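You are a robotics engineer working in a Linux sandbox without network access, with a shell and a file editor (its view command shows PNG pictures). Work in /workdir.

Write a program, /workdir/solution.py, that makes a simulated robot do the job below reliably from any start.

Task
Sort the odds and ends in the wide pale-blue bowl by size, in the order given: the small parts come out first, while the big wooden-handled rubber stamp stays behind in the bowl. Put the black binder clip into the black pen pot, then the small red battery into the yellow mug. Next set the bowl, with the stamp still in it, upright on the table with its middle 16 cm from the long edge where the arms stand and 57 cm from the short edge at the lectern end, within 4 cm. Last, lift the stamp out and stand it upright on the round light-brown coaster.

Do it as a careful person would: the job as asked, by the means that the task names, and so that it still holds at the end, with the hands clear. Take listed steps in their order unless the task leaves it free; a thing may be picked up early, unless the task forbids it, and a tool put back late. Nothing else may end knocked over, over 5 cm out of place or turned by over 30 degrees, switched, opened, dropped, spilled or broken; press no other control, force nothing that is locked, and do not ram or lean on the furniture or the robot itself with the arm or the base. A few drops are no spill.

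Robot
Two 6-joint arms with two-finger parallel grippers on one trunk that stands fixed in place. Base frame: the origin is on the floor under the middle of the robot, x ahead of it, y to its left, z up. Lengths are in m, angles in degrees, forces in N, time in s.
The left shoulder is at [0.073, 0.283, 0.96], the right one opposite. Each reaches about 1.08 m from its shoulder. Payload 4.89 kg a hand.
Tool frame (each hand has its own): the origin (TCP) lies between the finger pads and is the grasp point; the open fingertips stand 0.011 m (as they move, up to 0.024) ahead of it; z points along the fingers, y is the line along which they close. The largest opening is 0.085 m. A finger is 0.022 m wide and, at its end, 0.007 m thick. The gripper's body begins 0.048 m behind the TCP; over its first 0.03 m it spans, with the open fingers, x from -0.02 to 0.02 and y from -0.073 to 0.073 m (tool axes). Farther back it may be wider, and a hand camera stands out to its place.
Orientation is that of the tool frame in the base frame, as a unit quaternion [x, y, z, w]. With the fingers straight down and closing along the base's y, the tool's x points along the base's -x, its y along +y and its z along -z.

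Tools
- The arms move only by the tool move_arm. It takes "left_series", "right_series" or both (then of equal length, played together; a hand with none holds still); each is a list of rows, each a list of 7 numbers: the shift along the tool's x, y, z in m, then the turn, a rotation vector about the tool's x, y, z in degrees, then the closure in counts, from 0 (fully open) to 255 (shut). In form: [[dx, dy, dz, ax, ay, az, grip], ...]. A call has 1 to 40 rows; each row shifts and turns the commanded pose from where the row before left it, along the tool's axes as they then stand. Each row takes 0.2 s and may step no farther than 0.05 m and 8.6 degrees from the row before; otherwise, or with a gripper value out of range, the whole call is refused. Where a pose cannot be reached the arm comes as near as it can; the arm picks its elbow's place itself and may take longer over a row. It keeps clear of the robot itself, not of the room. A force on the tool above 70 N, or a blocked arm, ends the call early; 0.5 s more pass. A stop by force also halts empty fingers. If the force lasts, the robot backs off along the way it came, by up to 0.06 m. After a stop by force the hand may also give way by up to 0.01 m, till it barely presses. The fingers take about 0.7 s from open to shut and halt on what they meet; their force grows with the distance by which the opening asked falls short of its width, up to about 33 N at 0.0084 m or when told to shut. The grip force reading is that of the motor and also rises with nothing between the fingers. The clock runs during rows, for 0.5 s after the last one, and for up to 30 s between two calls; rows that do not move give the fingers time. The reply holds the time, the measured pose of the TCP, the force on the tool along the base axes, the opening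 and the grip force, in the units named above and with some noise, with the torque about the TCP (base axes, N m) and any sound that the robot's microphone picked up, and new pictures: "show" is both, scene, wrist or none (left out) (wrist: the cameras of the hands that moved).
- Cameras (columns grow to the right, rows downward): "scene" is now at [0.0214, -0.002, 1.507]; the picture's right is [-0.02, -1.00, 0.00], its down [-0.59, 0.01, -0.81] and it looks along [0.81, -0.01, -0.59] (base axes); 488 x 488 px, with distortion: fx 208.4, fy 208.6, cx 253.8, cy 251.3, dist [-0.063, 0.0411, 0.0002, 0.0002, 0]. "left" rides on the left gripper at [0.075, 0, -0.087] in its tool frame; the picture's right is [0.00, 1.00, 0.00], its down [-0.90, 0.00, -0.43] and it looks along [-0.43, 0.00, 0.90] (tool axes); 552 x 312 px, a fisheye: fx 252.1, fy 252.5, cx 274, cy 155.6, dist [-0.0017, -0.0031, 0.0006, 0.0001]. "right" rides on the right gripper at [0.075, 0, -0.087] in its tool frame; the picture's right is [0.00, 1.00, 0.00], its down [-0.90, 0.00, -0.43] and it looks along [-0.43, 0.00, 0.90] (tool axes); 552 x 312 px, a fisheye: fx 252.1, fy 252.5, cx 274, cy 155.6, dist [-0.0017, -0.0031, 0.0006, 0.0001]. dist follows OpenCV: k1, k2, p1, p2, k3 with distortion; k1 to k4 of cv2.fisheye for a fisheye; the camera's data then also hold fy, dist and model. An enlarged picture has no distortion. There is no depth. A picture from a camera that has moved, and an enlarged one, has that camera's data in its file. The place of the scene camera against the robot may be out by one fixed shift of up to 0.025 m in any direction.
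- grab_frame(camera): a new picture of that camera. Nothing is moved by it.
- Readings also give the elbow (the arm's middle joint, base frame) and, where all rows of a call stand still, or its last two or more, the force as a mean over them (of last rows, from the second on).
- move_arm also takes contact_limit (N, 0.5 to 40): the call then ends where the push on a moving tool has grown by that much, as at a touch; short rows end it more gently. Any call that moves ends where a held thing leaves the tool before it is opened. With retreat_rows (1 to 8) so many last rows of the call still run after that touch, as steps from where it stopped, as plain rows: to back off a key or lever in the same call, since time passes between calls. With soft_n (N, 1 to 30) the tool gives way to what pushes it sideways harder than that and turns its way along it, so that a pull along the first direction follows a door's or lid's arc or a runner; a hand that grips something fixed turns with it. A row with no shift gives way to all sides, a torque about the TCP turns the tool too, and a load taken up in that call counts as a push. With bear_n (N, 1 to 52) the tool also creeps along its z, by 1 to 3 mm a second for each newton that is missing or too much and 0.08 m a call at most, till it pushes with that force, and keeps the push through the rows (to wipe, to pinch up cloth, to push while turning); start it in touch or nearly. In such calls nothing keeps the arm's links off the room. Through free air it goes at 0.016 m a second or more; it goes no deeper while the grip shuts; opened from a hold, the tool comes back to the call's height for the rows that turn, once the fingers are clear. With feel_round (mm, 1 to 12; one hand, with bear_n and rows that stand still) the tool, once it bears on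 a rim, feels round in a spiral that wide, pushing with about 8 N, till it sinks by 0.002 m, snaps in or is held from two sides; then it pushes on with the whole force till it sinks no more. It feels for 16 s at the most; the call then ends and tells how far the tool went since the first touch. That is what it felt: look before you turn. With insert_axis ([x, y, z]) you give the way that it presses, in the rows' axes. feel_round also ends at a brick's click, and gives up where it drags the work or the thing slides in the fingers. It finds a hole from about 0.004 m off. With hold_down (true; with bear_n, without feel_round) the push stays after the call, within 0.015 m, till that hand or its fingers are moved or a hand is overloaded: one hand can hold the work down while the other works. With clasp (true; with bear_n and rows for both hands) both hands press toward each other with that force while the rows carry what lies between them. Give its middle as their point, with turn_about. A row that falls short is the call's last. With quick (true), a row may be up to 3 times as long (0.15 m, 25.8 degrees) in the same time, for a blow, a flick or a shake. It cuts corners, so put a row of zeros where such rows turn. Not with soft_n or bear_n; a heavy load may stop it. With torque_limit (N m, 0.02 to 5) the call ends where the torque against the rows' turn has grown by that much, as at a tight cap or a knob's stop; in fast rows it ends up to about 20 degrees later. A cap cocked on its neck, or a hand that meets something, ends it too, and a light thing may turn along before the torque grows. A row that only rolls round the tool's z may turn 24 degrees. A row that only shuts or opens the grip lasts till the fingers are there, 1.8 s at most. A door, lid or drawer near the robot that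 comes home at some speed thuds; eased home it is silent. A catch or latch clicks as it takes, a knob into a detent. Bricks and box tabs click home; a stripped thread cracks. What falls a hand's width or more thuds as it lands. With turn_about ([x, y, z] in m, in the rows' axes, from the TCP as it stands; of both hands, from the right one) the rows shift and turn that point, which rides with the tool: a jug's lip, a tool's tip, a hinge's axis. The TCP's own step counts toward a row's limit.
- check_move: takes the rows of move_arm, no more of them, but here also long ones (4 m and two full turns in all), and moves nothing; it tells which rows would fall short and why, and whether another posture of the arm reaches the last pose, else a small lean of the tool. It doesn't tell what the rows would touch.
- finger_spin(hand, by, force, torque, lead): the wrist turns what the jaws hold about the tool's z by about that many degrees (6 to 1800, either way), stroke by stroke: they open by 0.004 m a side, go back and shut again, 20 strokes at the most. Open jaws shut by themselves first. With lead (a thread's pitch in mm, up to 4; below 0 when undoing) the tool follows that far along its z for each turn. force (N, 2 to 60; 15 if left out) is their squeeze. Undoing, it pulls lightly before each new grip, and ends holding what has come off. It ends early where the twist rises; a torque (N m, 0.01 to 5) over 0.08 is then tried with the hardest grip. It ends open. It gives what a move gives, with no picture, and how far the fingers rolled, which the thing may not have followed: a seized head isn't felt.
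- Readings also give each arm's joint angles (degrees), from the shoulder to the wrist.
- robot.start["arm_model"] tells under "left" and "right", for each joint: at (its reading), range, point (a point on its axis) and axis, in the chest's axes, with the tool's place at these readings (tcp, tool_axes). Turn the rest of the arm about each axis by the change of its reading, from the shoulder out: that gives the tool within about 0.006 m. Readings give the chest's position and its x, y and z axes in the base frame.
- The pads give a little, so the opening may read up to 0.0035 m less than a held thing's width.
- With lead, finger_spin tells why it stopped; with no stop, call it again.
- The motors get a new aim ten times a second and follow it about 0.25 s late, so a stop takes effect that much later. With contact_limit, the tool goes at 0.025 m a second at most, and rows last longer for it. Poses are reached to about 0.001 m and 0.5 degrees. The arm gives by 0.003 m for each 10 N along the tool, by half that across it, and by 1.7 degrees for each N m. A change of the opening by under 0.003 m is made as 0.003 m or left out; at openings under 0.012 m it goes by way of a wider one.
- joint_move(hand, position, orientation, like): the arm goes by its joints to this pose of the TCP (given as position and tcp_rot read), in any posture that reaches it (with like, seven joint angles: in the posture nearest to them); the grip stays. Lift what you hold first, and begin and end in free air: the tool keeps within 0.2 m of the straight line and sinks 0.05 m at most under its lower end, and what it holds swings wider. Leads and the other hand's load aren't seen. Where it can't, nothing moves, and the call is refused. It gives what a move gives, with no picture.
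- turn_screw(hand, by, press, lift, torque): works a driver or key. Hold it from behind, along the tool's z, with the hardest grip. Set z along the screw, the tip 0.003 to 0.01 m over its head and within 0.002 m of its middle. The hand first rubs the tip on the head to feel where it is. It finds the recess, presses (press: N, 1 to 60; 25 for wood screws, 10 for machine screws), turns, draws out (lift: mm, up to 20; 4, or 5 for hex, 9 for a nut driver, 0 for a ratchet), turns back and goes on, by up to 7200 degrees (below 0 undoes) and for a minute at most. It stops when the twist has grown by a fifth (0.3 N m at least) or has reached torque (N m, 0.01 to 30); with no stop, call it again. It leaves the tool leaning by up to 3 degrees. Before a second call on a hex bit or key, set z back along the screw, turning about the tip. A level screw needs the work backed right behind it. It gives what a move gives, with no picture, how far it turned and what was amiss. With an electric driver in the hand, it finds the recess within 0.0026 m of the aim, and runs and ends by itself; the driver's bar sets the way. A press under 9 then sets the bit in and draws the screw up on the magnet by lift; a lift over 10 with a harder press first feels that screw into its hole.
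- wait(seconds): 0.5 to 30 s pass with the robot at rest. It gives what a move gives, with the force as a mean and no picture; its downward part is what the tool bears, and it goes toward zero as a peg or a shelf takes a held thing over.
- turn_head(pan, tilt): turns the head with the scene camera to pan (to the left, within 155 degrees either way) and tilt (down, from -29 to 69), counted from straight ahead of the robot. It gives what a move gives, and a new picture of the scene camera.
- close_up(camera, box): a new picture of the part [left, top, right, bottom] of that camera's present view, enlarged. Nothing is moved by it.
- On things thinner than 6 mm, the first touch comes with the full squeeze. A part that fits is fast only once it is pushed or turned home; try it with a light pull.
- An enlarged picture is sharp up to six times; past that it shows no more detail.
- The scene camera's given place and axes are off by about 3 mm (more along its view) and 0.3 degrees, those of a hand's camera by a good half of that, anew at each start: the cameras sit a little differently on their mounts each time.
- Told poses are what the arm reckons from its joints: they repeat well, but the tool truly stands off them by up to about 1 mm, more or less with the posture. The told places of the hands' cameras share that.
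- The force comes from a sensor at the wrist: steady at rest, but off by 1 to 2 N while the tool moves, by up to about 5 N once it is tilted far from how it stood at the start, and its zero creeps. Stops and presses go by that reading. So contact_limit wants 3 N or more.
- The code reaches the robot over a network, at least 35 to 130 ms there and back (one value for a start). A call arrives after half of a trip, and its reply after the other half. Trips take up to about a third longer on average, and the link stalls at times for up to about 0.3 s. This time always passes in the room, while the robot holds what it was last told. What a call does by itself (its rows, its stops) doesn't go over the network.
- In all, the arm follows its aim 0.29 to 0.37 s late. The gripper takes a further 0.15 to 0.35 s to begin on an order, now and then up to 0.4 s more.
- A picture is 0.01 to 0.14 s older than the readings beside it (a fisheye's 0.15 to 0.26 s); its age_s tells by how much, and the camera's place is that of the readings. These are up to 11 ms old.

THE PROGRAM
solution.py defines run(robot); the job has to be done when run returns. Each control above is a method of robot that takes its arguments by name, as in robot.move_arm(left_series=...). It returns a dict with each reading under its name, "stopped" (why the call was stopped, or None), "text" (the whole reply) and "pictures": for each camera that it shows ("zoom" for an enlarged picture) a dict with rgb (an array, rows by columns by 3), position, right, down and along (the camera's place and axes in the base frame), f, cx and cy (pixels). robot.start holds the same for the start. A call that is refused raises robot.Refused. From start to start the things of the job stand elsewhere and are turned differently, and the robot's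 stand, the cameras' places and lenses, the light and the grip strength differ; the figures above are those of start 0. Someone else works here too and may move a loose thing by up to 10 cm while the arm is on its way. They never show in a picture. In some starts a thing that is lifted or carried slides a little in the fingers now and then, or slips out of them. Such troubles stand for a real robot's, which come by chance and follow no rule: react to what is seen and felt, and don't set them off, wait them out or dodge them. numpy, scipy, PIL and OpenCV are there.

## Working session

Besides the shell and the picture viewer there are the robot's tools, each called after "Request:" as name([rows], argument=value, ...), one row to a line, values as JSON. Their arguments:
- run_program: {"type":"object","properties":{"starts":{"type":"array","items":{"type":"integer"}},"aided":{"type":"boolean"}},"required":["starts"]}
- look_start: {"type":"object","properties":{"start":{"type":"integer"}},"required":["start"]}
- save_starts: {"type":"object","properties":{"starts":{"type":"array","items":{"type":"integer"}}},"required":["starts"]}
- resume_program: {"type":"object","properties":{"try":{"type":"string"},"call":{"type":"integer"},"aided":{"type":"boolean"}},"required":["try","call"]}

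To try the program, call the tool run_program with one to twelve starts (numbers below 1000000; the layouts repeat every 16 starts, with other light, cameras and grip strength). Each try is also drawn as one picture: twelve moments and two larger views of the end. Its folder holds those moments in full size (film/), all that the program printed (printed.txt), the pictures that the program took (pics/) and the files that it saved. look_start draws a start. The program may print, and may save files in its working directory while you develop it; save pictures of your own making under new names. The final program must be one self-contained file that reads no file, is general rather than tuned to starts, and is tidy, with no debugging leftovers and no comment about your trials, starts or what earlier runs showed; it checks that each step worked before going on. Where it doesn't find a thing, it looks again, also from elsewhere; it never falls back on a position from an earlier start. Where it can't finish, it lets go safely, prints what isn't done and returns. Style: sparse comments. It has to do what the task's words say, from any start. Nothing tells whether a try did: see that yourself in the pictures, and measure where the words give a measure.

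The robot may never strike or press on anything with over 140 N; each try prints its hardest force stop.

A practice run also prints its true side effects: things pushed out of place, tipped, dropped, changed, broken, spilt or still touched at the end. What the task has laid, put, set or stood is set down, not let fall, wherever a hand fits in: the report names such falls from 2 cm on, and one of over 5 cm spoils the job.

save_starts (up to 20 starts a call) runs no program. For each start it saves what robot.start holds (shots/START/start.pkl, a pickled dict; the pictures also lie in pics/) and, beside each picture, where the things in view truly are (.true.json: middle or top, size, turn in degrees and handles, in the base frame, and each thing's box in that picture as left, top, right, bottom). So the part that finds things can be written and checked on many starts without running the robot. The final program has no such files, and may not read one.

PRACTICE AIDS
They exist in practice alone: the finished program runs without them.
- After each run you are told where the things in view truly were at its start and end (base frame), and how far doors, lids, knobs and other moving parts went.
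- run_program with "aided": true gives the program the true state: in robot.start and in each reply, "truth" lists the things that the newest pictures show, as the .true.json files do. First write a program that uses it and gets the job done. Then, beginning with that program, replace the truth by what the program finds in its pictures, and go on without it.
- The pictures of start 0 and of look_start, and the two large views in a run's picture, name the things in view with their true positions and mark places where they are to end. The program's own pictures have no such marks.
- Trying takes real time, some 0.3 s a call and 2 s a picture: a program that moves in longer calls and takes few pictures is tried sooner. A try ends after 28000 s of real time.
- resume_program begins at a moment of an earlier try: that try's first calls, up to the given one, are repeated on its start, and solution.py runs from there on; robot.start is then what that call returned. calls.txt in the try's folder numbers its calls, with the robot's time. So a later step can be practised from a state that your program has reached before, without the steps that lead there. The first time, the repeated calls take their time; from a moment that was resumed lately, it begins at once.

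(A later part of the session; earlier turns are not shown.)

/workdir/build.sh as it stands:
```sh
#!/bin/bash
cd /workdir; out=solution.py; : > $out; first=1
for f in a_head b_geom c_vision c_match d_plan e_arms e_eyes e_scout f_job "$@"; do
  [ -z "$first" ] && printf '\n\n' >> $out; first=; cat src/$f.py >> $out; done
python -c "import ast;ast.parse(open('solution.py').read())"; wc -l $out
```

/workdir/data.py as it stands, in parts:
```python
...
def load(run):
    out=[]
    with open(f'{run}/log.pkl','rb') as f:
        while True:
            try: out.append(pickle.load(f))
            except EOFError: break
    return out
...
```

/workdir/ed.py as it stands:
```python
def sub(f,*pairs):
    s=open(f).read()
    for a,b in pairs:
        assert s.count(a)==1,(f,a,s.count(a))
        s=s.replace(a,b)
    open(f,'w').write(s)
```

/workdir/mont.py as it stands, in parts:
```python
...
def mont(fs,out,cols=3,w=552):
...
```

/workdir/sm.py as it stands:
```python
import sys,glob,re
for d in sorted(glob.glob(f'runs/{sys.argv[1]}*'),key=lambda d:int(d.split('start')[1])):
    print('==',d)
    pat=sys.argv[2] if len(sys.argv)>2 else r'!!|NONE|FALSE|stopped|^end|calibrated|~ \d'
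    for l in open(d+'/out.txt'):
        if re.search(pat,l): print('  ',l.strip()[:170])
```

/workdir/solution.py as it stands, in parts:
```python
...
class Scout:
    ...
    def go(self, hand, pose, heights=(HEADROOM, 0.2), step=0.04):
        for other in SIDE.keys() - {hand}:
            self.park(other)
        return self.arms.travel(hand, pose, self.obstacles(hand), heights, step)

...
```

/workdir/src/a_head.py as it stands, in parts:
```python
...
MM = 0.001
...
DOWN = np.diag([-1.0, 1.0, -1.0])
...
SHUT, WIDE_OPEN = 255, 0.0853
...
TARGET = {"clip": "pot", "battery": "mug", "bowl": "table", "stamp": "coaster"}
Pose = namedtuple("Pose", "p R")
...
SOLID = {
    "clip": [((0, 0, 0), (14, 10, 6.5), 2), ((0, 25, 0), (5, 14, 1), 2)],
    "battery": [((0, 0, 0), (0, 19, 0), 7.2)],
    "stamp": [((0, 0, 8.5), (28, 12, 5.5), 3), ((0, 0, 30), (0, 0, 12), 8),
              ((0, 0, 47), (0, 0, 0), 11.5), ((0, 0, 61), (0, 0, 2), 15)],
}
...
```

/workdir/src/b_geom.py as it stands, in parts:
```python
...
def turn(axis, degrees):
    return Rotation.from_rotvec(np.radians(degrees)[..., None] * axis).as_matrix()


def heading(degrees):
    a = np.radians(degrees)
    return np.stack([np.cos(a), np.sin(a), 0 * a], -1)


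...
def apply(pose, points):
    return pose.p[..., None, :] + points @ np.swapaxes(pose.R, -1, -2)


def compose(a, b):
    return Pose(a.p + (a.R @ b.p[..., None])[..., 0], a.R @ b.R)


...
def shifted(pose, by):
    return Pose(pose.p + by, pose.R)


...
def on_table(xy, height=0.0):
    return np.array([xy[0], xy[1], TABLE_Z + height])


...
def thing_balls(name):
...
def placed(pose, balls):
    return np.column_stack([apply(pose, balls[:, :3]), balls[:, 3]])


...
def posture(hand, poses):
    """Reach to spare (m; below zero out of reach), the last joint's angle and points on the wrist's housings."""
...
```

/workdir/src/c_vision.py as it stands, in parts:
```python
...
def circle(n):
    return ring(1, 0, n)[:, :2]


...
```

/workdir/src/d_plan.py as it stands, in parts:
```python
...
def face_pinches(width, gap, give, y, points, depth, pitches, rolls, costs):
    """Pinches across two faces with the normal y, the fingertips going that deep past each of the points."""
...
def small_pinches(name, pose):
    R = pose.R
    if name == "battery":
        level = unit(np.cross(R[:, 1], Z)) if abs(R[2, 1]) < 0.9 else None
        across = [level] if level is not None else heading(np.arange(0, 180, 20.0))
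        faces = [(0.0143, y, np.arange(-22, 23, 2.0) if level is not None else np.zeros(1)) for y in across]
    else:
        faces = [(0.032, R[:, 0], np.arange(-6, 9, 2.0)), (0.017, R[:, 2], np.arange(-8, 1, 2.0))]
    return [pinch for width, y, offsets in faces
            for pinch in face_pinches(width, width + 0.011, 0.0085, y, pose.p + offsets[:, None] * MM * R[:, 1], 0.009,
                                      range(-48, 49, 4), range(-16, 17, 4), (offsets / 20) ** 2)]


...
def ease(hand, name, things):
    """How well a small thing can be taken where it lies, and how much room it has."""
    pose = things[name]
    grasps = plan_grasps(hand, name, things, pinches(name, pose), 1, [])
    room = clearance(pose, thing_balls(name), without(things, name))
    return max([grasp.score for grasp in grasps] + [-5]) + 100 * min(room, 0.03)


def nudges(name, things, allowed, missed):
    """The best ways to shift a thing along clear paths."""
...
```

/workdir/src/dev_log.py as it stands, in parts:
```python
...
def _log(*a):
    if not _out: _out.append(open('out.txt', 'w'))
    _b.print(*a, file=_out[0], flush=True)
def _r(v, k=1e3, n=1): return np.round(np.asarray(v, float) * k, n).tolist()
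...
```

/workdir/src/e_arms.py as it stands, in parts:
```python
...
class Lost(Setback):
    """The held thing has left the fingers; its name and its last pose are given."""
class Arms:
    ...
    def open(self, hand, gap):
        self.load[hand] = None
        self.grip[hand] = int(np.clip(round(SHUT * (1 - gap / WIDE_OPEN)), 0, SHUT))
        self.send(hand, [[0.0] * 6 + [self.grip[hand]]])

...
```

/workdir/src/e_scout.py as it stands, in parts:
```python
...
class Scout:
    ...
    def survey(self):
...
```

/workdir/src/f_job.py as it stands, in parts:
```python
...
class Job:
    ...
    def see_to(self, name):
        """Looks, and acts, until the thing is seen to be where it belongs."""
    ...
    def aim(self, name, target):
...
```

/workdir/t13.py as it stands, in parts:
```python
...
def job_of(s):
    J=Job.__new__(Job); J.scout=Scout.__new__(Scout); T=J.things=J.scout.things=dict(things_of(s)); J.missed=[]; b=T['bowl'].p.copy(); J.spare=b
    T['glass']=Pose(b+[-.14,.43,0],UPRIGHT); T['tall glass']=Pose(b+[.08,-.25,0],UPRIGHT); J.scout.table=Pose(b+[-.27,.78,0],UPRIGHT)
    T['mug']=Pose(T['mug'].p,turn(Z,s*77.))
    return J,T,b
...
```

```bash
cd /workdir && for s in 9 10 11 12; do python sm.py 016_start$s 'choose|FAULT|!!|FALSE|^end|left the|truth (stamp|bowl)' | cut -c1-125; done
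```

```text
== runs/016_start9
   -> choose clip pot left score 6.4/-0.1 at [0.85, 0.035, 0.78] z [-0.0, -0.14, -0.99] w 0.032 cpu 1.0
   FAULT drop clip 11 22
   !! deliver clip Lost
   -> choose clip pot left score 6.7/-0.1 at [0.893, 0.265, 0.776] z [0.0, 0.0, -1.0] w 0.032 cpu 0.9
   -> choose battery mug right score 4.3/-0.9 at [0.843, -0.04, 0.782] z [-0.07, 0.07, -1.0] w 0.014 cpu 1.5
   FAULT drop battery 8 13
   !! deliver battery Lost
   -> choose battery mug right score 6.0/1.0 at [0.82, -0.156, 0.778] z [-0.15, -0.02, -0.99] w 0.014 cpu 1.7
   -> choose bowl table left score 7.0/11.0 at [0.798, -0.061, 0.801] z [0.17, 0.2, -0.96] w 0.005 cpu 0.1
   ~ truth bowl [0.85, 0.0, 0.783] -> [0.846, 0.0, 0.783] 2.0 0 call 98
   ~ truth stamp [0.881, -0.005, 0.792] -> [0.877, -0.003, 0.793] 4.0 0 call 98
   ~ truth bowl [0.846, 0.0, 0.783] -> [0.848, -0.001, 0.812] 2.0 1 call 99
   ~ truth stamp [0.877, -0.003, 0.793] -> [0.878, -0.005, 0.822] 3.0 1 call 99
   FAULT drop bowl 11 16
   ~ truth bowl [0.848, -0.001, 0.812] -> [0.749, 0.186, 0.783] -1.0 0 call 100
   ~ truth stamp [0.878, -0.005, 0.822] -> [0.779, 0.182, 0.792] 2.0 0 call 100
   !! deliver bowl Lost
   ~ truth bowl [0.749, 0.186, 0.783] -> [0.752, 0.189, 0.783] -1.0 0 call 101
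   ~ truth stamp [0.779, 0.182, 0.792] -> [0.783, 0.185, 0.792] 2.0 0 call 101
   -> choose stamp coaster left score 7.0/10.8 at [0.782, 0.186, 0.816] z [0.23, -0.12, -0.97] w 0.030 cpu 0.5
   ~ truth stamp [0.783, 0.186, 0.793] -> [0.782, 0.185, 0.871] 2.0 1 call 118
   FAULT drop stamp 5 14
   ~ truth stamp [0.782, 0.185, 0.871] -> [0.991, 0.086, 0.767] 37.0 93 call 119
   !! deliver stamp Lost
   -> choose stamp spare left score 0.5/-4.5 at [0.951, 0.098, 0.787] z [0.24, -0.12, -0.96] w 0.017 cpu 0.4
   ~ truth stamp [0.991, 0.086, 0.767] -> [0.991, 0.084, 0.775] 35.0 76 call 136
   ~ truth stamp [0.991, 0.084, 0.775] -> [0.991, 0.085, 0.805] 35.0 76 call 137
   ~ truth stamp [0.991, 0.085, 0.805] -> [0.825, -0.015, 0.815] -62.0 76 call 138
   ~ truth stamp [0.825, -0.015, 0.815] -> [0.825, -0.016, 0.774] -62.0 76 call 139
   ~ truth stamp [0.825, -0.016, 0.774] -> [0.823, -0.015, 0.765] -65.0 90 call 140
   -> choose stamp spare left score 2.1/4.9 at [0.791, -0.029, 0.775] z [0.68, 0.32, -0.66] w 0.030 cpu 2.8
   ~ truth stamp [0.824, -0.014, 0.765] -> [0.824, -0.014, 0.795] -65.0 90 call 154
   ~ truth stamp [0.824, -0.014, 0.795] -> [0.85, 0.0, 0.828] -20.0 0 call 155
   ~ truth stamp [0.85, 0.0, 0.828] -> [0.85, -0.001, 0.789] -20.0 0 call 156
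   -> choose stamp coaster left score 7.0/10.9 at [0.85, 0.0, 0.812] z [0.4, -0.14, -0.91] w 0.030 cpu 0.3
   ~ truth stamp [0.85, 0.0, 0.789] -> [0.85, -0.001, 0.819] -20.0 1 call 171
   ~ truth stamp [0.85, -0.001, 0.819] -> [0.941, 0.156, 0.82] 0.0 0 call 172
   ~ truth stamp [0.941, 0.156, 0.82] -> [0.941, 0.156, 0.795] 0.0 0 call 174
   end t 469.9 calls 187 cpu 73
== runs/016_start10
   -> choose clip pot left score 6.4/0.4 at [0.802, 0.085, 0.78] z [-0.0, -0.14, -0.99] w 0.032 cpu 1.2
   FAULT drop clip 9 20
   !! deliver clip Lost
   -> choose clip pot left score 6.6/-0.1 at [0.827, 0.274, 0.776] z [0.0, 0.0, -1.0] w 0.032 cpu 0.9
   -> choose battery mug right score 4.4/-0.9 at [0.794, 0.011, 0.782] z [-0.07, 0.07, -1.0] w 0.014 cpu 2.0
   FAULT drop battery 8 23
   !! deliver battery Lost
   -> choose battery mug right score 6.5/1.4 at [0.732, -0.182, 0.777] z [0.02, 0.07, -1.0] w 0.014 cpu 1.6
   -> choose bowl table left score 7.0/11.0 at [0.762, -0.019, 0.801] z [0.13, 0.23, -0.96] w 0.005 cpu 0.1
   ~ truth bowl [0.8, 0.05, 0.783] -> [0.804, 0.047, 0.784] -4.0 1 call 97
   ~ truth stamp [0.831, 0.045, 0.792] -> [0.836, 0.042, 0.793] -2.0 1 call 97
   ~ truth bowl [0.804, 0.047, 0.784] -> [0.805, 0.047, 0.814] -5.0 1 call 98
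   ~ truth stamp [0.836, 0.042, 0.793] -> [0.836, 0.042, 0.824] -3.0 1 call 98
   FAULT drop bowl 12 16
   ~ truth bowl [0.805, 0.047, 0.814] -> [0.706, 0.246, 0.783] -7.0 0 call 99
   ~ truth stamp [0.836, 0.042, 0.824] -> [0.737, 0.241, 0.792] -6.0 0 call 99
   !! deliver bowl Lost
   -> choose stamp coaster left score 7.0/10.9 at [0.74, 0.242, 0.816] z [0.42, -0.04, -0.91] w 0.030 cpu 0.5
   ~ truth stamp [0.737, 0.242, 0.793] -> [0.737, 0.243, 0.87] -6.0 1 call 117
   FAULT drop stamp 6 12
   ~ truth stamp [0.737, 0.243, 0.87] -> [0.936, 0.231, 0.765] -97.0 90 call 118
   !! deliver stamp Lost
   -> choose stamp spare left score 6.3/2.0 at [0.91, 0.257, 0.785] z [0.0, -0.0, -1.0] w 0.017 cpu 1.5
   ~ truth stamp [0.938, 0.231, 0.765] -> [0.935, 0.236, 0.765] -90.0 90 call 132
   ~ stopped 132 stopped in row 6 (left hand): the held thing left the tool; the commanded pose is now the measured one
   !! take stamp Lost
   -> choose stamp spare left score 6.3/2.0 at [0.907, 0.258, 0.785] z [0.0, 0.0, -1.0] w 0.017 cpu 1.3
   ~ truth stamp [0.937, 0.236, 0.765] -> [0.937, 0.237, 0.795] -89.0 90 call 147
   ~ truth stamp [0.937, 0.237, 0.795] -> [0.786, 0.025, 0.805] 150.0 90 call 148
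   ~ truth stamp [0.786, 0.025, 0.805] -> [0.787, 0.025, 0.765] 150.0 90 call 149
   -> choose stamp spare left score 2.2/5.3 at [0.771, -0.006, 0.775] z [0.38, 0.65, -0.66] w 0.030 cpu 4.1
   ~ truth stamp [0.788, 0.025, 0.765] -> [0.788, 0.025, 0.795] 151.0 90 call 164
   ~ truth stamp [0.788, 0.025, 0.795] -> [0.801, 0.049, 0.829] 150.0 1 call 165
   ~ truth stamp [0.801, 0.049, 0.829] -> [0.801, 0.05, 0.789] 150.0 0 call 166
   -> choose stamp coaster left score 7.0/11.0 at [0.803, 0.05, 0.812] z [0.36, -0.21, -0.91] w 0.030 cpu 0.2
   ~ truth stamp [0.802, 0.052, 0.789] -> [0.802, 0.051, 0.818] 149.0 0 call 189
   ~ truth stamp [0.802, 0.051, 0.818] -> [0.967, 0.087, 0.819] 150.0 0 call 190
   ~ truth stamp [0.967, 0.087, 0.819] -> [0.968, 0.087, 0.795] 150.0 1 call 192
   end t 493.6 calls 205 cpu 91
== runs/016_start11
   -> choose clip pot left score 6.5/0.3 at [0.799, 0.083, 0.78] z [0.0, -0.07, -1.0] w 0.032 cpu 1.2
   FAULT drop clip 3 21
   !! deliver clip Lost
   -> choose clip pot left score 1.5/-4.4 at [0.796, 0.071, 0.789] z [0.19, -0.28, -0.94] w 0.032 cpu 2.3
   -> choose battery mug right score 4.5/-0.8 at [0.791, 0.013, 0.782] z [-0.07, 0.07, -1.0] w 0.014 cpu 2.1
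   FAULT drop battery 5 14
   !! deliver battery Lost
   -> choose battery mug right score 4.1/-0.3 at [0.761, -0.198, 0.78] z [0.22, -0.21, -0.95] w 0.014 cpu 1.8
   -> choose bowl table left score 7.0/11.0 at [0.758, -0.018, 0.801] z [0.13, 0.23, -0.96] w 0.005 cpu 0.1
   ~ truth bowl [0.799, 0.051, 0.783] -> [0.802, 0.047, 0.783] -4.0 0 call 99
   ~ truth stamp [0.83, 0.046, 0.792] -> [0.833, 0.04, 0.793] -5.0 0 call 99
   ~ truth bowl [0.802, 0.047, 0.783] -> [0.802, 0.047, 0.814] -4.0 0 call 100
   ~ truth stamp [0.833, 0.04, 0.793] -> [0.833, 0.041, 0.823] -5.0 0 call 100
   FAULT drop bowl 3 15
   ~ truth bowl [0.802, 0.047, 0.814] -> [0.799, 0.075, 0.783] -17.0 0 call 101
   ~ truth stamp [0.833, 0.041, 0.823] -> [0.827, 0.063, 0.792] -18.0 0 call 101
   !! deliver bowl Lost
   ~ truth stamp [0.827, 0.063, 0.792] -> [0.83, 0.065, 0.792] -19.0 0 call 102
   -> choose bowl table left score 7.0/11.0 at [0.761, 0.009, 0.801] z [0.13, 0.23, -0.96] w 0.005 cpu 0.1
   ~ truth bowl [0.8, 0.078, 0.783] -> [0.8, 0.077, 0.814] -17.0 1 call 115
   ~ truth stamp [0.828, 0.066, 0.793] -> [0.828, 0.065, 0.824] -18.0 1 call 115
   ~ truth bowl [0.8, 0.077, 0.814] -> [0.687, 0.262, 0.813] -17.0 0 call 116
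   ~ truth stamp [0.828, 0.065, 0.824] -> [0.716, 0.251, 0.823] -18.0 0 call 116
   ~ truth bowl [0.687, 0.262, 0.813] -> [0.688, 0.262, 0.783] -17.0 0 call 117
   ~ truth stamp [0.716, 0.251, 0.823] -> [0.716, 0.25, 0.793] -18.0 0 call 117
   -> choose stamp coaster left score 7.0/10.9 at [0.715, 0.251, 0.816] z [0.4, -0.13, -0.91] w 0.030 cpu 0.5
   ~ truth stamp [0.716, 0.25, 0.793] -> [0.715, 0.251, 0.869] -17.0 1 call 136
   FAULT drop stamp 5 12
   ~ truth stamp [0.715, 0.251, 0.869] -> [0.87, 0.173, 0.775] 151.0 105 call 137
   !! deliver stamp Lost
   -> choose stamp spare left score 6.5/-1.5 at [0.854, 0.182, 0.815] z [0.0, 0.0, -1.0] w 0.030 cpu 3.3
   ~ truth stamp [0.87, 0.172, 0.774] -> [0.869, 0.173, 0.804] 149.0 105 call 151
   ~ truth stamp [0.869, 0.173, 0.804] -> [0.774, 0.038, 0.815] 31.0 105 call 152
   ~ truth stamp [0.774, 0.038, 0.815] -> [0.773, 0.038, 0.774] 31.0 105 call 153
   -> choose stamp spare left score 4.5/1.8 at [0.778, 0.041, 0.811] z [0.58, 0.34, -0.74] w 0.030 cpu 5.5
   ~ truth stamp [0.773, 0.039, 0.774] -> [0.772, 0.038, 0.804] 27.0 105 call 168
   ~ truth stamp [0.772, 0.038, 0.804] -> [0.799, 0.052, 0.828] -120.0 0 call 169
   ~ truth stamp [0.799, 0.052, 0.828] -> [0.799, 0.052, 0.789] -120.0 0 call 170
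   -> choose stamp coaster left score 7.0/11.0 at [0.797, 0.052, 0.812] z [0.41, -0.11, -0.91] w 0.030 cpu 0.2
   ~ truth stamp [0.799, 0.052, 0.789] -> [0.799, 0.052, 0.818] -120.0 0 call 185
   ~ truth stamp [0.799, 0.052, 0.818] -> [0.988, 0.115, 0.819] -120.0 0 call 186
   ~ truth stamp [0.988, 0.115, 0.819] -> [0.988, 0.114, 0.795] -120.0 0 call 188
   end t 500.3 calls 200 cpu 93
== runs/016_start12
   -> choose clip pot left score 6.5/0.3 at [0.799, 0.083, 0.78] z [0.0, -0.07, -1.0] w 0.032 cpu 1.3
   FAULT drop clip 14 23
   !! deliver clip Lost
   -> choose clip pot left score 6.6/-0.2 at [0.815, 0.37, 0.776] z [0.0, 0.0, -1.0] w 0.032 cpu 0.9
   -> choose battery mug right score 4.0/-1.3 at [0.792, 0.011, 0.782] z [-0.07, 0.14, -0.99] w 0.014 cpu 2.1
   FAULT drop battery 6 12
   !! deliver battery Lost
   -> choose battery mug right score 5.4/0.4 at [0.767, -0.057, 0.78] z [-0.22, -0.03, -0.98] w 0.014 cpu 2.2
   -> choose bowl table left score 7.0/11.0 at [0.738, -0.0, 0.801] z [0.2, 0.17, -0.96] w 0.005 cpu 0.1
   ~ truth bowl [0.8, 0.051, 0.783] -> [0.797, 0.051, 0.784] 1.0 1 call 97
   ~ truth stamp [0.831, 0.046, 0.792] -> [0.828, 0.048, 0.794] 4.0 1 call 97
   ~ truth bowl [0.797, 0.051, 0.784] -> [0.798, 0.051, 0.813] 1.0 1 call 98
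   ~ truth stamp [0.828, 0.048, 0.794] -> [0.828, 0.048, 0.823] 4.0 1 call 98
   FAULT drop bowl 8 16
   ~ truth bowl [0.798, 0.051, 0.813] -> [0.74, 0.167, 0.783] -1.0 0 call 99
   ~ truth stamp [0.828, 0.048, 0.823] -> [0.77, 0.164, 0.792] 2.0 0 call 99
   !! deliver bowl Lost
   -> choose bowl table left score 7.0/11.0 at [0.712, 0.092, 0.801] z [0.09, 0.25, -0.96] w 0.005 cpu 0.1
   ~ truth bowl [0.74, 0.167, 0.783] -> [0.732, 0.168, 0.783] 5.0 0 call 112
   ~ truth stamp [0.77, 0.164, 0.792] -> [0.761, 0.17, 0.793] 9.0 0 call 112
   ~ truth bowl [0.732, 0.168, 0.783] -> [0.733, 0.168, 0.813] 5.0 0 call 113
   ~ truth stamp [0.761, 0.17, 0.793] -> [0.761, 0.17, 0.822] 9.0 0 call 113
   ~ truth bowl [0.733, 0.168, 0.813] -> [0.683, 0.264, 0.812] 5.0 0 call 114
   ~ truth stamp [0.761, 0.17, 0.822] -> [0.711, 0.266, 0.822] 9.0 0 call 114
   ~ truth bowl [0.683, 0.264, 0.812] -> [0.683, 0.264, 0.783] 4.0 0 call 115
   ~ truth stamp [0.711, 0.266, 0.822] -> [0.712, 0.265, 0.793] 9.0 0 call 115
   -> choose stamp coaster left score 6.9/10.8 at [0.71, 0.266, 0.816] z [0.35, -0.42, -0.84] w 0.030 cpu 0.6
   ~ truth stamp [0.711, 0.265, 0.792] -> [0.711, 0.265, 0.871] 9.0 0 call 134
   FAULT drop stamp 7 12
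   ~ truth stamp [0.711, 0.265, 0.871] -> [0.804, 0.213, 0.788] 15.0 0 call 135
   !! deliver stamp Lost
   -> choose stamp coaster left score 7.0/10.8 at [0.803, 0.213, 0.812] z [0.41, -0.11, -0.91] w 0.030 cpu 0.5
   ~ truth stamp [0.804, 0.213, 0.789] -> [0.805, 0.213, 0.818] 14.0 1 call 149
   ~ truth stamp [0.805, 0.213, 0.818] -> [0.983, 0.141, 0.819] 50.0 0 call 150
   ~ truth stamp [0.983, 0.141, 0.819] -> [0.982, 0.14, 0.795] 50.0 0 call 152
   end t 367.7 calls 165 cpu 39
```

```bash
cd /workdir && cat > t25.py <<'E'
from t13 import *
import pickle
ims=[]
for f in sys.argv[1:]:
    T0,s=pickle.load(open(f'/tmp/none_{f}.pkl','rb')); J,T,b=job_of(s); T.clear(); T.update({k:Pose(*v) for k,v in T0.items()})
    name=f.rstrip('0123456789'); c=T[name].p
    im=np.full((600,600,3),255,np.uint8)
    for n,pose in T.items():
        for x in placed(pose,thing_balls(n)): cv2.circle(im,(int(300-(x[1]-c[1])*2500),int(300-(x[0]-c[0])*2500)),int(x[3]*2500),(0,0,255) if n==name else (90,90,90),1)
    ims.append(im)
    for m in (name,'stamp'):
        opts=nudges(m,T,J.scout.on_top,[]); print(f,m,len(opts),[(round(o.score,1),np.round(o.shift[:2]*1e3).tolist(),round(ease('left',name,{**T,m:shifted(T[m],o.shift)}),1)) for o in opts[:8]])
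    print('now',ease('left',name,T))
mont(ims,'v/m.png',2,600)
E
python t25.py clip6 clip15 clip18 clip22
```

```text
clip6 clip 7 [(np.float64(1.7), [8.0, 13.0], np.float64(-5.2)), (np.float64(1.7), [3.0, 15.0], np.float64(-4.7)), (np.float64(1.6), [3.0, -15.0], np.float64(-5.7)), (np.float64(1.4), [15.0, 26.0], np.float64(-5.0)), (np.float64(1.4), [5.0, 30.0], np.float64(-4.5)), (np.float64(0.9), [11.0, 10.0], np.float64(-5.6)), (np.float64(-0.9), [14.0, 5.0], np.float64(-5.8))]
clip6 stamp 0 []
now -4.61995692383991
clip15 clip 4 [(np.float64(1.6), [-14.0, -5.0], np.float64(-4.4)), (np.float64(1.6), [-11.0, -10.0], np.float64(-4.7)), (np.float64(1.6), [-8.0, -13.0], np.float64(-5.0)), (np.float64(1.3), [-23.0, -19.0], np.float64(-4.8))]
clip15 stamp 0 []
now -4.589268265676268
clip18 clip 4 [(np.float64(1.4), [-15.0, 0.0], np.float64(-4.5)), (np.float64(1.4), [-14.0, -5.0], np.float64(-4.8)), (np.float64(1.1), [-30.0, 0.0], np.float64(-4.4)), (np.float64(0.7), [-47.0, -17.0], np.float64(-4.9))]
clip18 stamp 0 []
now -4.865447561891052
clip22 clip 4 [(np.float64(1.6), [15.0, 0.0], np.float64(-4.5)), (np.float64(1.6), [-15.0, 0.0], np.float64(-4.6)), (np.float64(1.6), [-14.0, -5.0], np.float64(-4.3)), (np.float64(1.6), [-11.0, -10.0], np.float64(-4.9))]
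clip22 stamp 0 []
now -4.198184532021493
```

View /workdir/v/m.png

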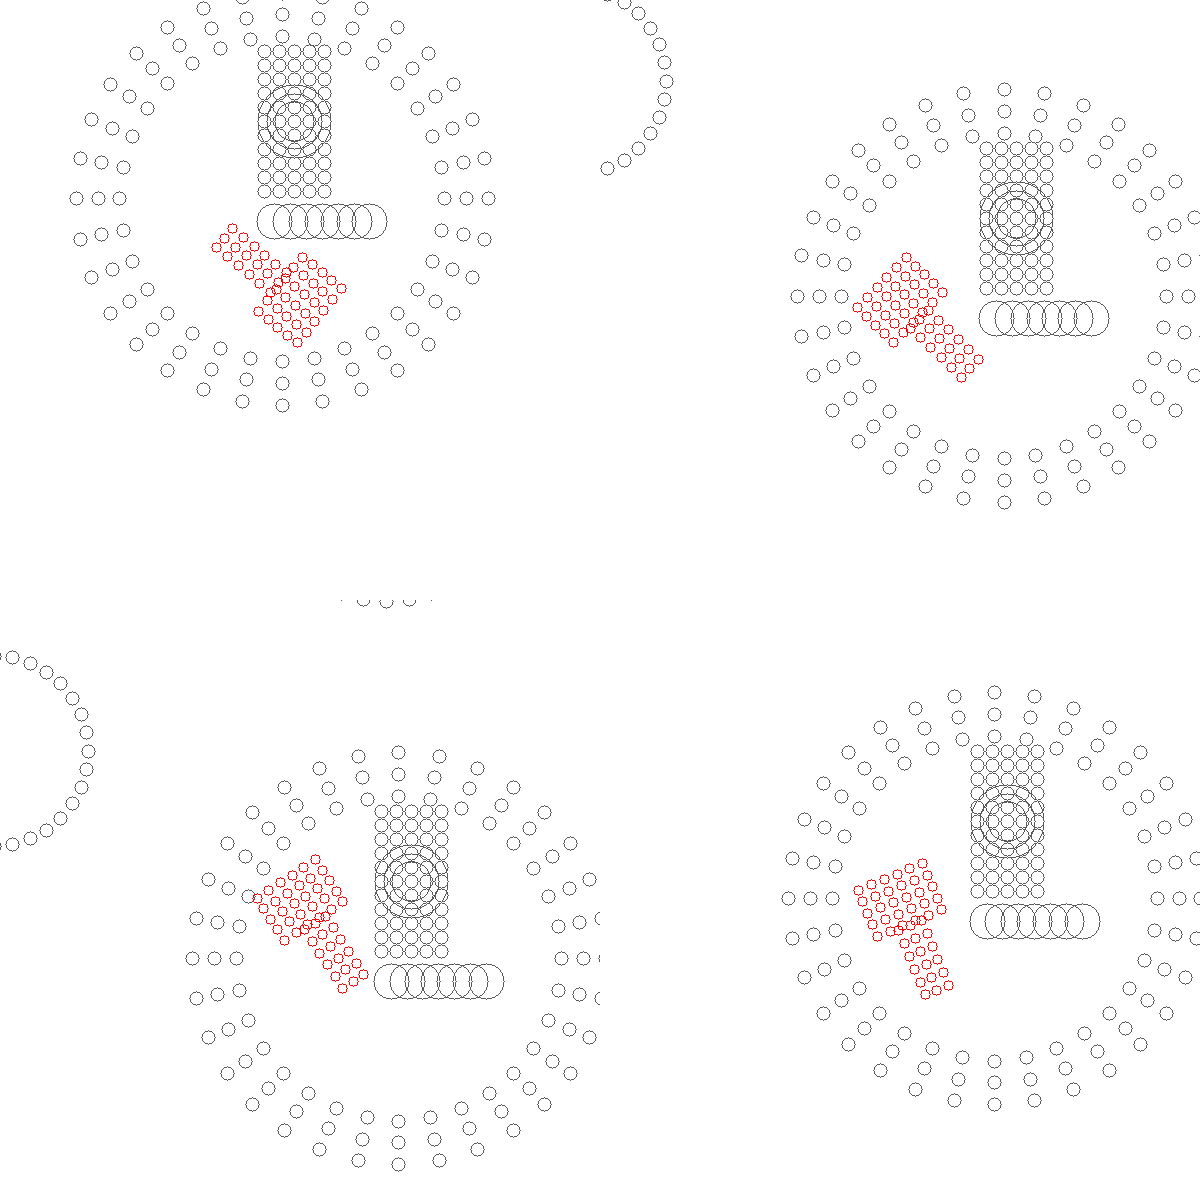

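```bash
cd /workdir && cat > src/dev_exp.py <<'E'
_sp = small_pinches
_mode = []
def small_pinches(name, pose):
    if name != 'clip': return _sp(name, pose)
    R = pose.R
    if _mode[0] == 'loop':
        return face_pinches(0.0135, 0.0245, 0.0085, R[:, 0], apply(pose, np.array([[0, y, -3.5] for y in (24, 27, 30)]) * MM), 0.005, range(-48, 49, 4), range(-16, 17, 4), np.zeros(3))
    return face_pinches(0.021, 0.034, 0.0085, R[:, 1], apply(pose, np.array([[0, -1.5, 0]]) * MM), 0.0, range(-48, 49, 4), range(-16, 17, 4), np.zeros(1))
Job.way_to_free = lambda *a: None
def _work(self):
    _mode[:] = ['loop' if self.arms.robot.start['left_position'][0] > 0 and abs(self.arms.robot.start['pictures']['scene']['f'] - 208.4) < .06 else 'spine']
    if _mode[0] == 'spine': SOLID['clip'] = [((0, -1.5, 0), (14, 8.5, 6.5), 2), ((0, 25, -4), (5, 14, 0), 1)]
    _log('mode', _mode)
    self.scout.survey(); self.see_to('clip')
Job.work = _work
TRIES = 2
E
./build.sh dev_log dev_exp
```

```text
1726 solution.py
```

Request:
run_program(starts=[0,3], aided=true)

```text
start 0: the program ran to its end; ended at 81 s after 34 calls; force stops 0; side effects: none; picture: runs/017_start0/film.png
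truly, at the start (base frame, m): binder clip middle [0.85, 0.038, 0.762], turned -1.0 degrees; pen pot middle [0.936, 0.173, 0.799], turned -68.0 degrees; rechargeable cell middle [0.841, -0.016, 0.761], turned 0.0 degrees; mug middle [0.743, -0.335, 0.797], turned -32.0 degrees; rinsing bowl middle [0.85, 0.0, 0.783], turned 0.0 degrees; meeting table top [0.94, -0.243, 0.75], turned 0.0 degrees; rubber stamp middle [0.881, -0.005, 0.792], turned 0.0 degrees; coaster middle [1.028, 0.041, 0.753], turned -114.0 degrees; water glass middle [0.71, 0.43, 0.81], turned 0.0 degrees; agenda middle [0.71, 0.582, 0.75], its own corners [[0.612, 0.499, 0.751], [0.821, 0.517, 0.75], [0.808, 0.665, 0.75], [0.599, 0.647, 0.75]], 100% lying open; sugar sachet middle [0.865, 0.525, 0.752], turned -35.0 degrees
truly, at the end (base frame, m): binder clip middle [0.939, 0.164, 0.762], turned -81.0 degrees; pen pot middle [0.936, 0.173, 0.799], turned -68.0 degrees; rechargeable cell middle [0.841, -0.016, 0.761], turned 0.0 degrees; mug middle [0.743, -0.335, 0.797], turned -32.0 degrees; rinsing bowl middle [0.85, 0.0, 0.783], turned 0.0 degrees; meeting table top [0.94, -0.243, 0.75], turned 0.0 degrees; rubber stamp middle [0.881, -0.005, 0.792], turned 0.0 degrees; coaster middle [1.028, 0.041, 0.753], turned -114.0 degrees; water glass middle [0.71, 0.43, 0.81], turned 0.0 degrees
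truly, parts that move: phone stopwatch key slides from 0 (shut) to 1 (open) mm: -0 at the start, -0 to -0 on the way, -0 at the end; speech length dial turns from 0 (shut) to 180 (open) degrees: 0 at the start, 0 to 0 on the way, 0 at the end; timer power switch slides from 0 (shut) to 12 (open) mm: 0 at the start, 0 to 0 on the way, 0 at the end; reset key slides from 0 (shut) to 2 (open) mm: -0 at the start, -0 to -0 on the way, -0 at the end
Not done: the battery is not in the mug; the bowl is not in its place; the stamp does not stand on the coaster.

start 3: the program ran to its end; ended at 64 s after 29 calls; force stops 0; side effects: none; picture: runs/017_start3/film.png
truly, at the start (base frame, m): binder clip middle [0.75, 0.138, 0.762], turned -1.0 degrees; pen pot middle [0.837, 0.418, 0.799], turned 93.0 degrees; rechargeable cell middle [0.741, 0.084, 0.761], turned 0.0 degrees; mug middle [0.669, -0.093, 0.797], turned -98.0 degrees; rinsing bowl middle [0.75, 0.1, 0.783], turned 0.0 degrees; meeting table top [0.84, -0.143, 0.75], turned 0.0 degrees; rubber stamp middle [0.781, 0.095, 0.792], turned 0.0 degrees; coaster middle [0.931, 0.188, 0.753], turned -173.0 degrees; tall glass middle [0.83, -0.15, 0.825], turned 0.0 degrees; water glass middle [0.61, 0.53, 0.81], turned 0.0 degrees
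truly, at the end (base frame, m): binder clip middle [0.75, 0.138, 0.762], turned -1.0 degrees; pen pot middle [0.837, 0.418, 0.799], turned 93.0 degrees; rechargeable cell middle [0.741, 0.084, 0.761], turned 0.0 degrees; mug middle [0.669, -0.093, 0.797], turned -98.0 degrees; rinsing bowl middle [0.75, 0.1, 0.783], turned 0.0 degrees; meeting table top [0.84, -0.143, 0.75], turned 0.0 degrees; rubber stamp middle [0.781, 0.095, 0.792], turned 0.0 degrees; coaster middle [0.931, 0.188, 0.753], turned -173.0 degrees; water glass middle [0.61, 0.53, 0.81], turned 0.0 degrees; bell plunger middle [0.6, -0.75, 0.809], slid to -0.0 (shut 0.0, open 0.006); agenda middle [0.61, 0.682, 0.75], its own corners [[0.512, 0.599, 0.751], [0.721, 0.617, 0.75], [0.708, 0.765, 0.75], [0.499, 0.747, 0.75]], 100% lying open
truly, parts that move: bell plunger slides from 0 (shut) to 6 (open) mm: -0 at the start, -0 to -0 on the way, -0 at the end; phone stopwatch key slides from 0 (shut) to 1 (open) mm: -0 at the start, -0 to -0 on the way, -0 at the end; speech length dial turns from 0 (shut) to 180 (open) degrees: 0 at the start, 0 to 0 on the way, 0 at the end; start and stop key slides from 0 (shut) to 2 (open) mm: -0 at the start, -0 to -0 on the way, -0 at the end; timer power switch slides from 0 (shut) to 12 (open) mm: 0 at the start, 0 to 0 on the way, 0 at the end; reset key slides from 0 (shut) to 2 (open) mm: -0 at the start, -0 to -0 on the way, -0 at the end
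Stopped: the clip could not be moved.
Not done: the binder clip is not in the pen pot; the battery is not in the mug; the bowl is not in its place; the stamp does not stand on the coaster.
```

```bash
cd /workdir && python sm.py 017 'mode|choose|FAULT|!!|FALSE|^end|left the|truth|shut|stopped'
```

```text
== runs/017_start0
   mode ['loop']
   -> choose clip pot left score 4.2/-2.3 at [0.853, 0.048, 0.78] z [0.0, 0.0, -1.0] w 0.013 cpu 0.8
   ~ truth clip [0.85, 0.038, 0.762] -> [0.853, 0.037, 0.762] -2.0 0 call 24
   shut 0.0145
   ~ truth clip [0.853, 0.037, 0.762] -> [0.852, 0.037, 0.861] -2.0 1 call 25
   ~ truth clip [0.852, 0.037, 0.861] -> [0.938, 0.173, 0.889] -50.0 17 call 26
   ~ truth clip [0.938, 0.173, 0.889] -> [0.938, 0.173, 0.815] -50.0 16 call 28
   ~ truth clip [0.938, 0.173, 0.815] -> [0.939, 0.164, 0.762] -81.0 0 call 29
   end t 81.2 calls 34 cpu 7
== runs/017_start3
   mode ['spine']
   -> choose clip pot NONE cpu 0.2
   -> choose clip bowl NONE cpu 0.3
   -> choose clip pot NONE cpu 0.2
   -> choose clip bowl NONE cpu 0.3
   end t 63.9 calls 29 cpu 13
```

```bash
cd /workdir && cat > /tmp/e2.py <<'E'
from ed import sub
sub('src/d_plan.py',('''        faces = [(0.032, R[:, 0], np.arange(-6, 9, 2.0)), (0.017, R[:, 2], np.arange(-8, 1, 2.0))]
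''','''        faces = [(0.032, R[:, 0], np.arange(-6, 9, 2.0)), (0.017, R[:, 2], np.arange(-8, 1, 2.0)),
                 (0.0145, R[:, 0], np.arange(25, 32, 3.0))]  # the last is across the wire loop
'''))
E
PYTHONPATH=. python /tmp/e2.py && (timeout 560 python t13.py clip 2 30 in > /tmp/a.txt & timeout 560 python t13.py clip 1 24 in > /tmp/b.txt; wait; cat /tmp/a.txt /tmp/b.txt)
```

```text
13 [0.82, -0.0] tilt 101 in cl 1 clip[-0.4] drag-top 4.9/4.6 lean 9 by 15 | pot l w14 (5.3) 0/0 55s
3 [0.74, 0.13] tilt 101 in cl 4 pot l w14 (5.4) 0/0 4s
1 [0.81, 0.03] tilt 101 in cl 0 pot l w14 (5.4) 0/7 4s
14 [0.81, 0.0] tilt 101 in cl 5 pot l w14 (5.4) 0/0 3s
13 [0.76, 0.04] tilt 101 in cl 7 pot l w17 (6.7) 11/0 4s
12 [0.82, 0.09] tilt 101 in cl 9 pot l w14 (5.0) 8/0 3s
2 [0.82, 0.08] tilt 0 in cl 0 clip[-] drag-top 6.6/3.4 lean 12 by 50 | clip[-2.6] drag-top 6.9/6.4 lean 0 by 15 | pot l w14 (2.6) 16/23 26s
0 [0.82, 0.02] tilt 101 in cl 4 pot l w17 (6.7) 11/7 3s
15 [0.77, 0.08] tilt 101 in cl 5 pot l w14 (5.4) 0/0 2s
6 [0.84, 0.08] tilt 101 in cl 4 pot l w14 (5.4) 0/0 2s
10 [0.78, 0.07] tilt 101 in cl 3 pot l w32 (6.9) 0/0 3s
1 [0.89, 0.03] tilt 101 in cl 1 pot l w14 (1.2) 25/15 3s
10 [0.76, 0.09] tilt 101 in cl 0 clip[-1.7] drag-top 6.5/10.9 lean 15 by 15 | pot l w32 (6.7) 3/0 78s
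8 [0.81, 0.13] tilt 101 in cl 9 pot l w14 (5.3) 3/0 4s
15 [0.77, 0.08] tilt 101 in cl 2 pot l w14 (5.4) 0/0 4s
13 [0.76, 0.02] tilt 101 in cl 2 pot l w14 (5.4) 0/0 4s
15 [0.84, 0.08] tilt 101 in cl 0 clip[0.4] drag-top 6.5/8.0 lean 12 by 30 | pot l w17 (6.7) 10/0 14s
12 [0.81, 0.1] tilt 101 in cl 2 clip[0.2] drag-top 6.5/7.7 lean 19 by 15 | pot l w32 (5.8) 8/0 25s
2 [0.8, 0.08] tilt 101 in cl 9 pot l w14 (5.1) 11/15 4s
15 [0.76, 0.04] tilt 101 in cl 4 pot l w17 (6.8) 10/0 5s
15 [0.82, 0.09] tilt 101 in cl 2 pot l w14 (5.3) 0/0 3s
1 [0.83, 0.03] tilt 0 in cl 7 clip[-] drag-top 6.9/4.7 lean 0 by 30 | pot l w32 (-1.3) 7/15 27s
12 [0.81, 0.09] tilt 101 in cl 7 pot l w14 (5.4) 0/0 4s
12 [0.79, 0.09] tilt 0 in cl 4 pot l w32 (0.0) 11/7 6s
10 [0.83, 0.08] tilt 101 in cl 0 pot l w14 (5.1) 11/0 4s
11 [0.78, 0.07] tilt 101 in cl 3 pot l w32 (6.9) 0/0 4s
2 [0.83, 0.02] tilt 101 in cl 0 clip[-0.8] drag-top 4.6/2.4 lean 12 by 14 | pot l w14 (3.7) 12/15 26s
7 [0.77, 0.13] tilt 101 in cl 4 pot l w14 (5.4) 0/0 3s
2 [0.76, 0.05] tilt 101 in cl 10 pot l w32 (6.0) 16/15 2s
6 [0.88, 0.09] tilt 101 in cl 3 pot l w14 (2.9) 25/7 2s
7 [0.77, 0.13] tilt 101 in cl 10 pot l w32 (5.9) 16/0 4s
12 [0.81, 0.0] tilt 101 in cl 1 pot l w14 (1.7) 28/7 4s
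4 [0.81, 0.09] tilt 101 in cl 6 pot l w17 (6.7) 11/0 3s
2 [0.79, 0.08] tilt 101 in cl 7 pot l w32 (6.8) 0/15 2s
0 [0.81, -0.02] tilt 101 in cl 6 pot l w14 (5.3) 0/7 2s
15 [0.82, 0.09] tilt 101 in cl 0 pot l w17 (2.8) 9/0 2s
1 [0.81, -0.0] tilt 0 in cl 3 clip[-] drag-top 7.0/3.7 lean 0 by 14 | pot l w14 (-2.9) 24/23 25s
10 [0.75, 0.04] tilt 0 in cl 1 clip[-] drag-top 7.0/8.9 lean 0 by 30 | pot l w32 (2.2) 11/15 17s
12 [0.77, 0.04] tilt 0 in cl 0 clip[-4.2] drag-top 7.0/8.2 lean 0 by 14 | pot l w14 (2.2) 16/7 21s
9 [0.86, 0.04] tilt 101 in cl 1 pot l w14 (5.3) 3/7 3s
4 [0.78, 0.1] tilt 101 in cl 0 clip[-1.0] drag-top 6.7/10.0 lean 9 by 14 | pot l w32 (6.4) 7/0 65s
13 [0.78, 0.09] tilt 101 in cl 0 pot l w17 (3.5) 23/0 3s
15 [0.83, 0.1] tilt 101 in cl 2 clip[0.7] drag-top 6.3/6.2 lean 21 by 14 | pot l w14 (5.3) 0/0 27s
12 [0.77, 0.02] tilt 101 in cl 1 pot l w14 (5.4) 0/0 4s
4 [0.75, 0.05] tilt 0 in cl 0 clip[-] drag-top 7.0/9.5 lean 0 by 15 | pot l w14 (3.0) 11/7 20s
0 [0.84, 0.04] tilt 0 in cl 4 clip[-] drag-top 6.9/5.0 lean 0 by 29 | pot l w14 (-1.1) 8/15 28s
13 [0.78, 0.08] tilt 0 in cl 0 pot l w32 (2.5) 12/0 2s
0 [0.83, 0.03] tilt 101 in cl 5 pot l w32 (6.7) 3/7 5s
8 [0.87, 0.14] tilt 0 in cl 1 clip[-] drag-top 6.7/5.8 lean 9 by 50 | pot l w14 (-0.0) 17/7 26s
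5 [0.73, 0.13] tilt 101 in cl 7 pot l w17 (6.6) 13/0 4s
0 [0.82, 0.0] tilt 101 in cl 0 pot l w17 (5.7) 12/7 4s
15 [0.83, 0.08] tilt 101 in cl 2 pot l w17 (2.3) 4/0 3s
6 [0.86, 0.09] tilt 0 in cl 0 clip[-3.0] drag-top 6.8/5.0 lean 4 by 30 | pot l w14 (0.4) 17/7 18s
2 [0.83, 0.09] tilt 101 in cl 2 clip[0.5] drag-top 6.7/6.9 lean 9 by 50 | pot l w17 (6.7) 11/15 22s
```

```bash
cd /workdir && cat > src/dev_exp.py <<'E'
_SALT = 1; _OVER = 'bowl'
_fault = {}
_deliver = Job.deliver
def _deliver2(self, name, aim, grasp):
    rng = _fault['rng']; hand = grasp.hand; arms = self.arms
    if name in _fault['drops'] and aim.target == TARGET[name]:
        _fault['drops'].remove(name); load = arms.load[hand]
        over = _OVER if _OVER != 'target' else TARGET[name]
        r = .06 * np.sqrt(rng.uniform()) if over == 'bowl' else rng.uniform(.045, .07)
        for _ in range(30):
            spot = on_table(self.things[over].p + heading(rng.uniform(0, 360)) * r, .125 if over == 'bowl' else .15)
            goal = Pose(spot, turn(Z, rng.uniform(-90, 90)) @ DOWN)
            if posture(hand, goal).slack > .005: break
        self.scout.go(hand, goal, (0.11, .17))
        _log('   FAULT drop', name, _r(spot))
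        arms.state = arms.robot.move_arm(**{hand + '_series': [[0] * 6 + [int(SHUT * (1 - (load.gap + .012) / WIDE_OPEN))]] * 4}); arms.load[hand] = None
        raise Lost(name, compose(arms.pose(hand), load.held))
    return _deliver(self, name, aim, grasp)
Job.deliver = _deliver2
def _work(self):
    seed = int(abs(self.arms.robot.start['pictures']['scene']['position'][0]) * 1e5 + self.arms.robot.start['pictures']['scene']['f'] * 10) + _SALT
    _fault.update(rng=np.random.default_rng(seed), drops=['clip', 'clip', 'battery', 'battery'])
    self.scout.survey(); self.see_to('clip'); self.see_to('battery')
Job.work = _work
TRIES = 11
E
./build.sh dev_log dev_exp
```

```text
1736 solution.py
```

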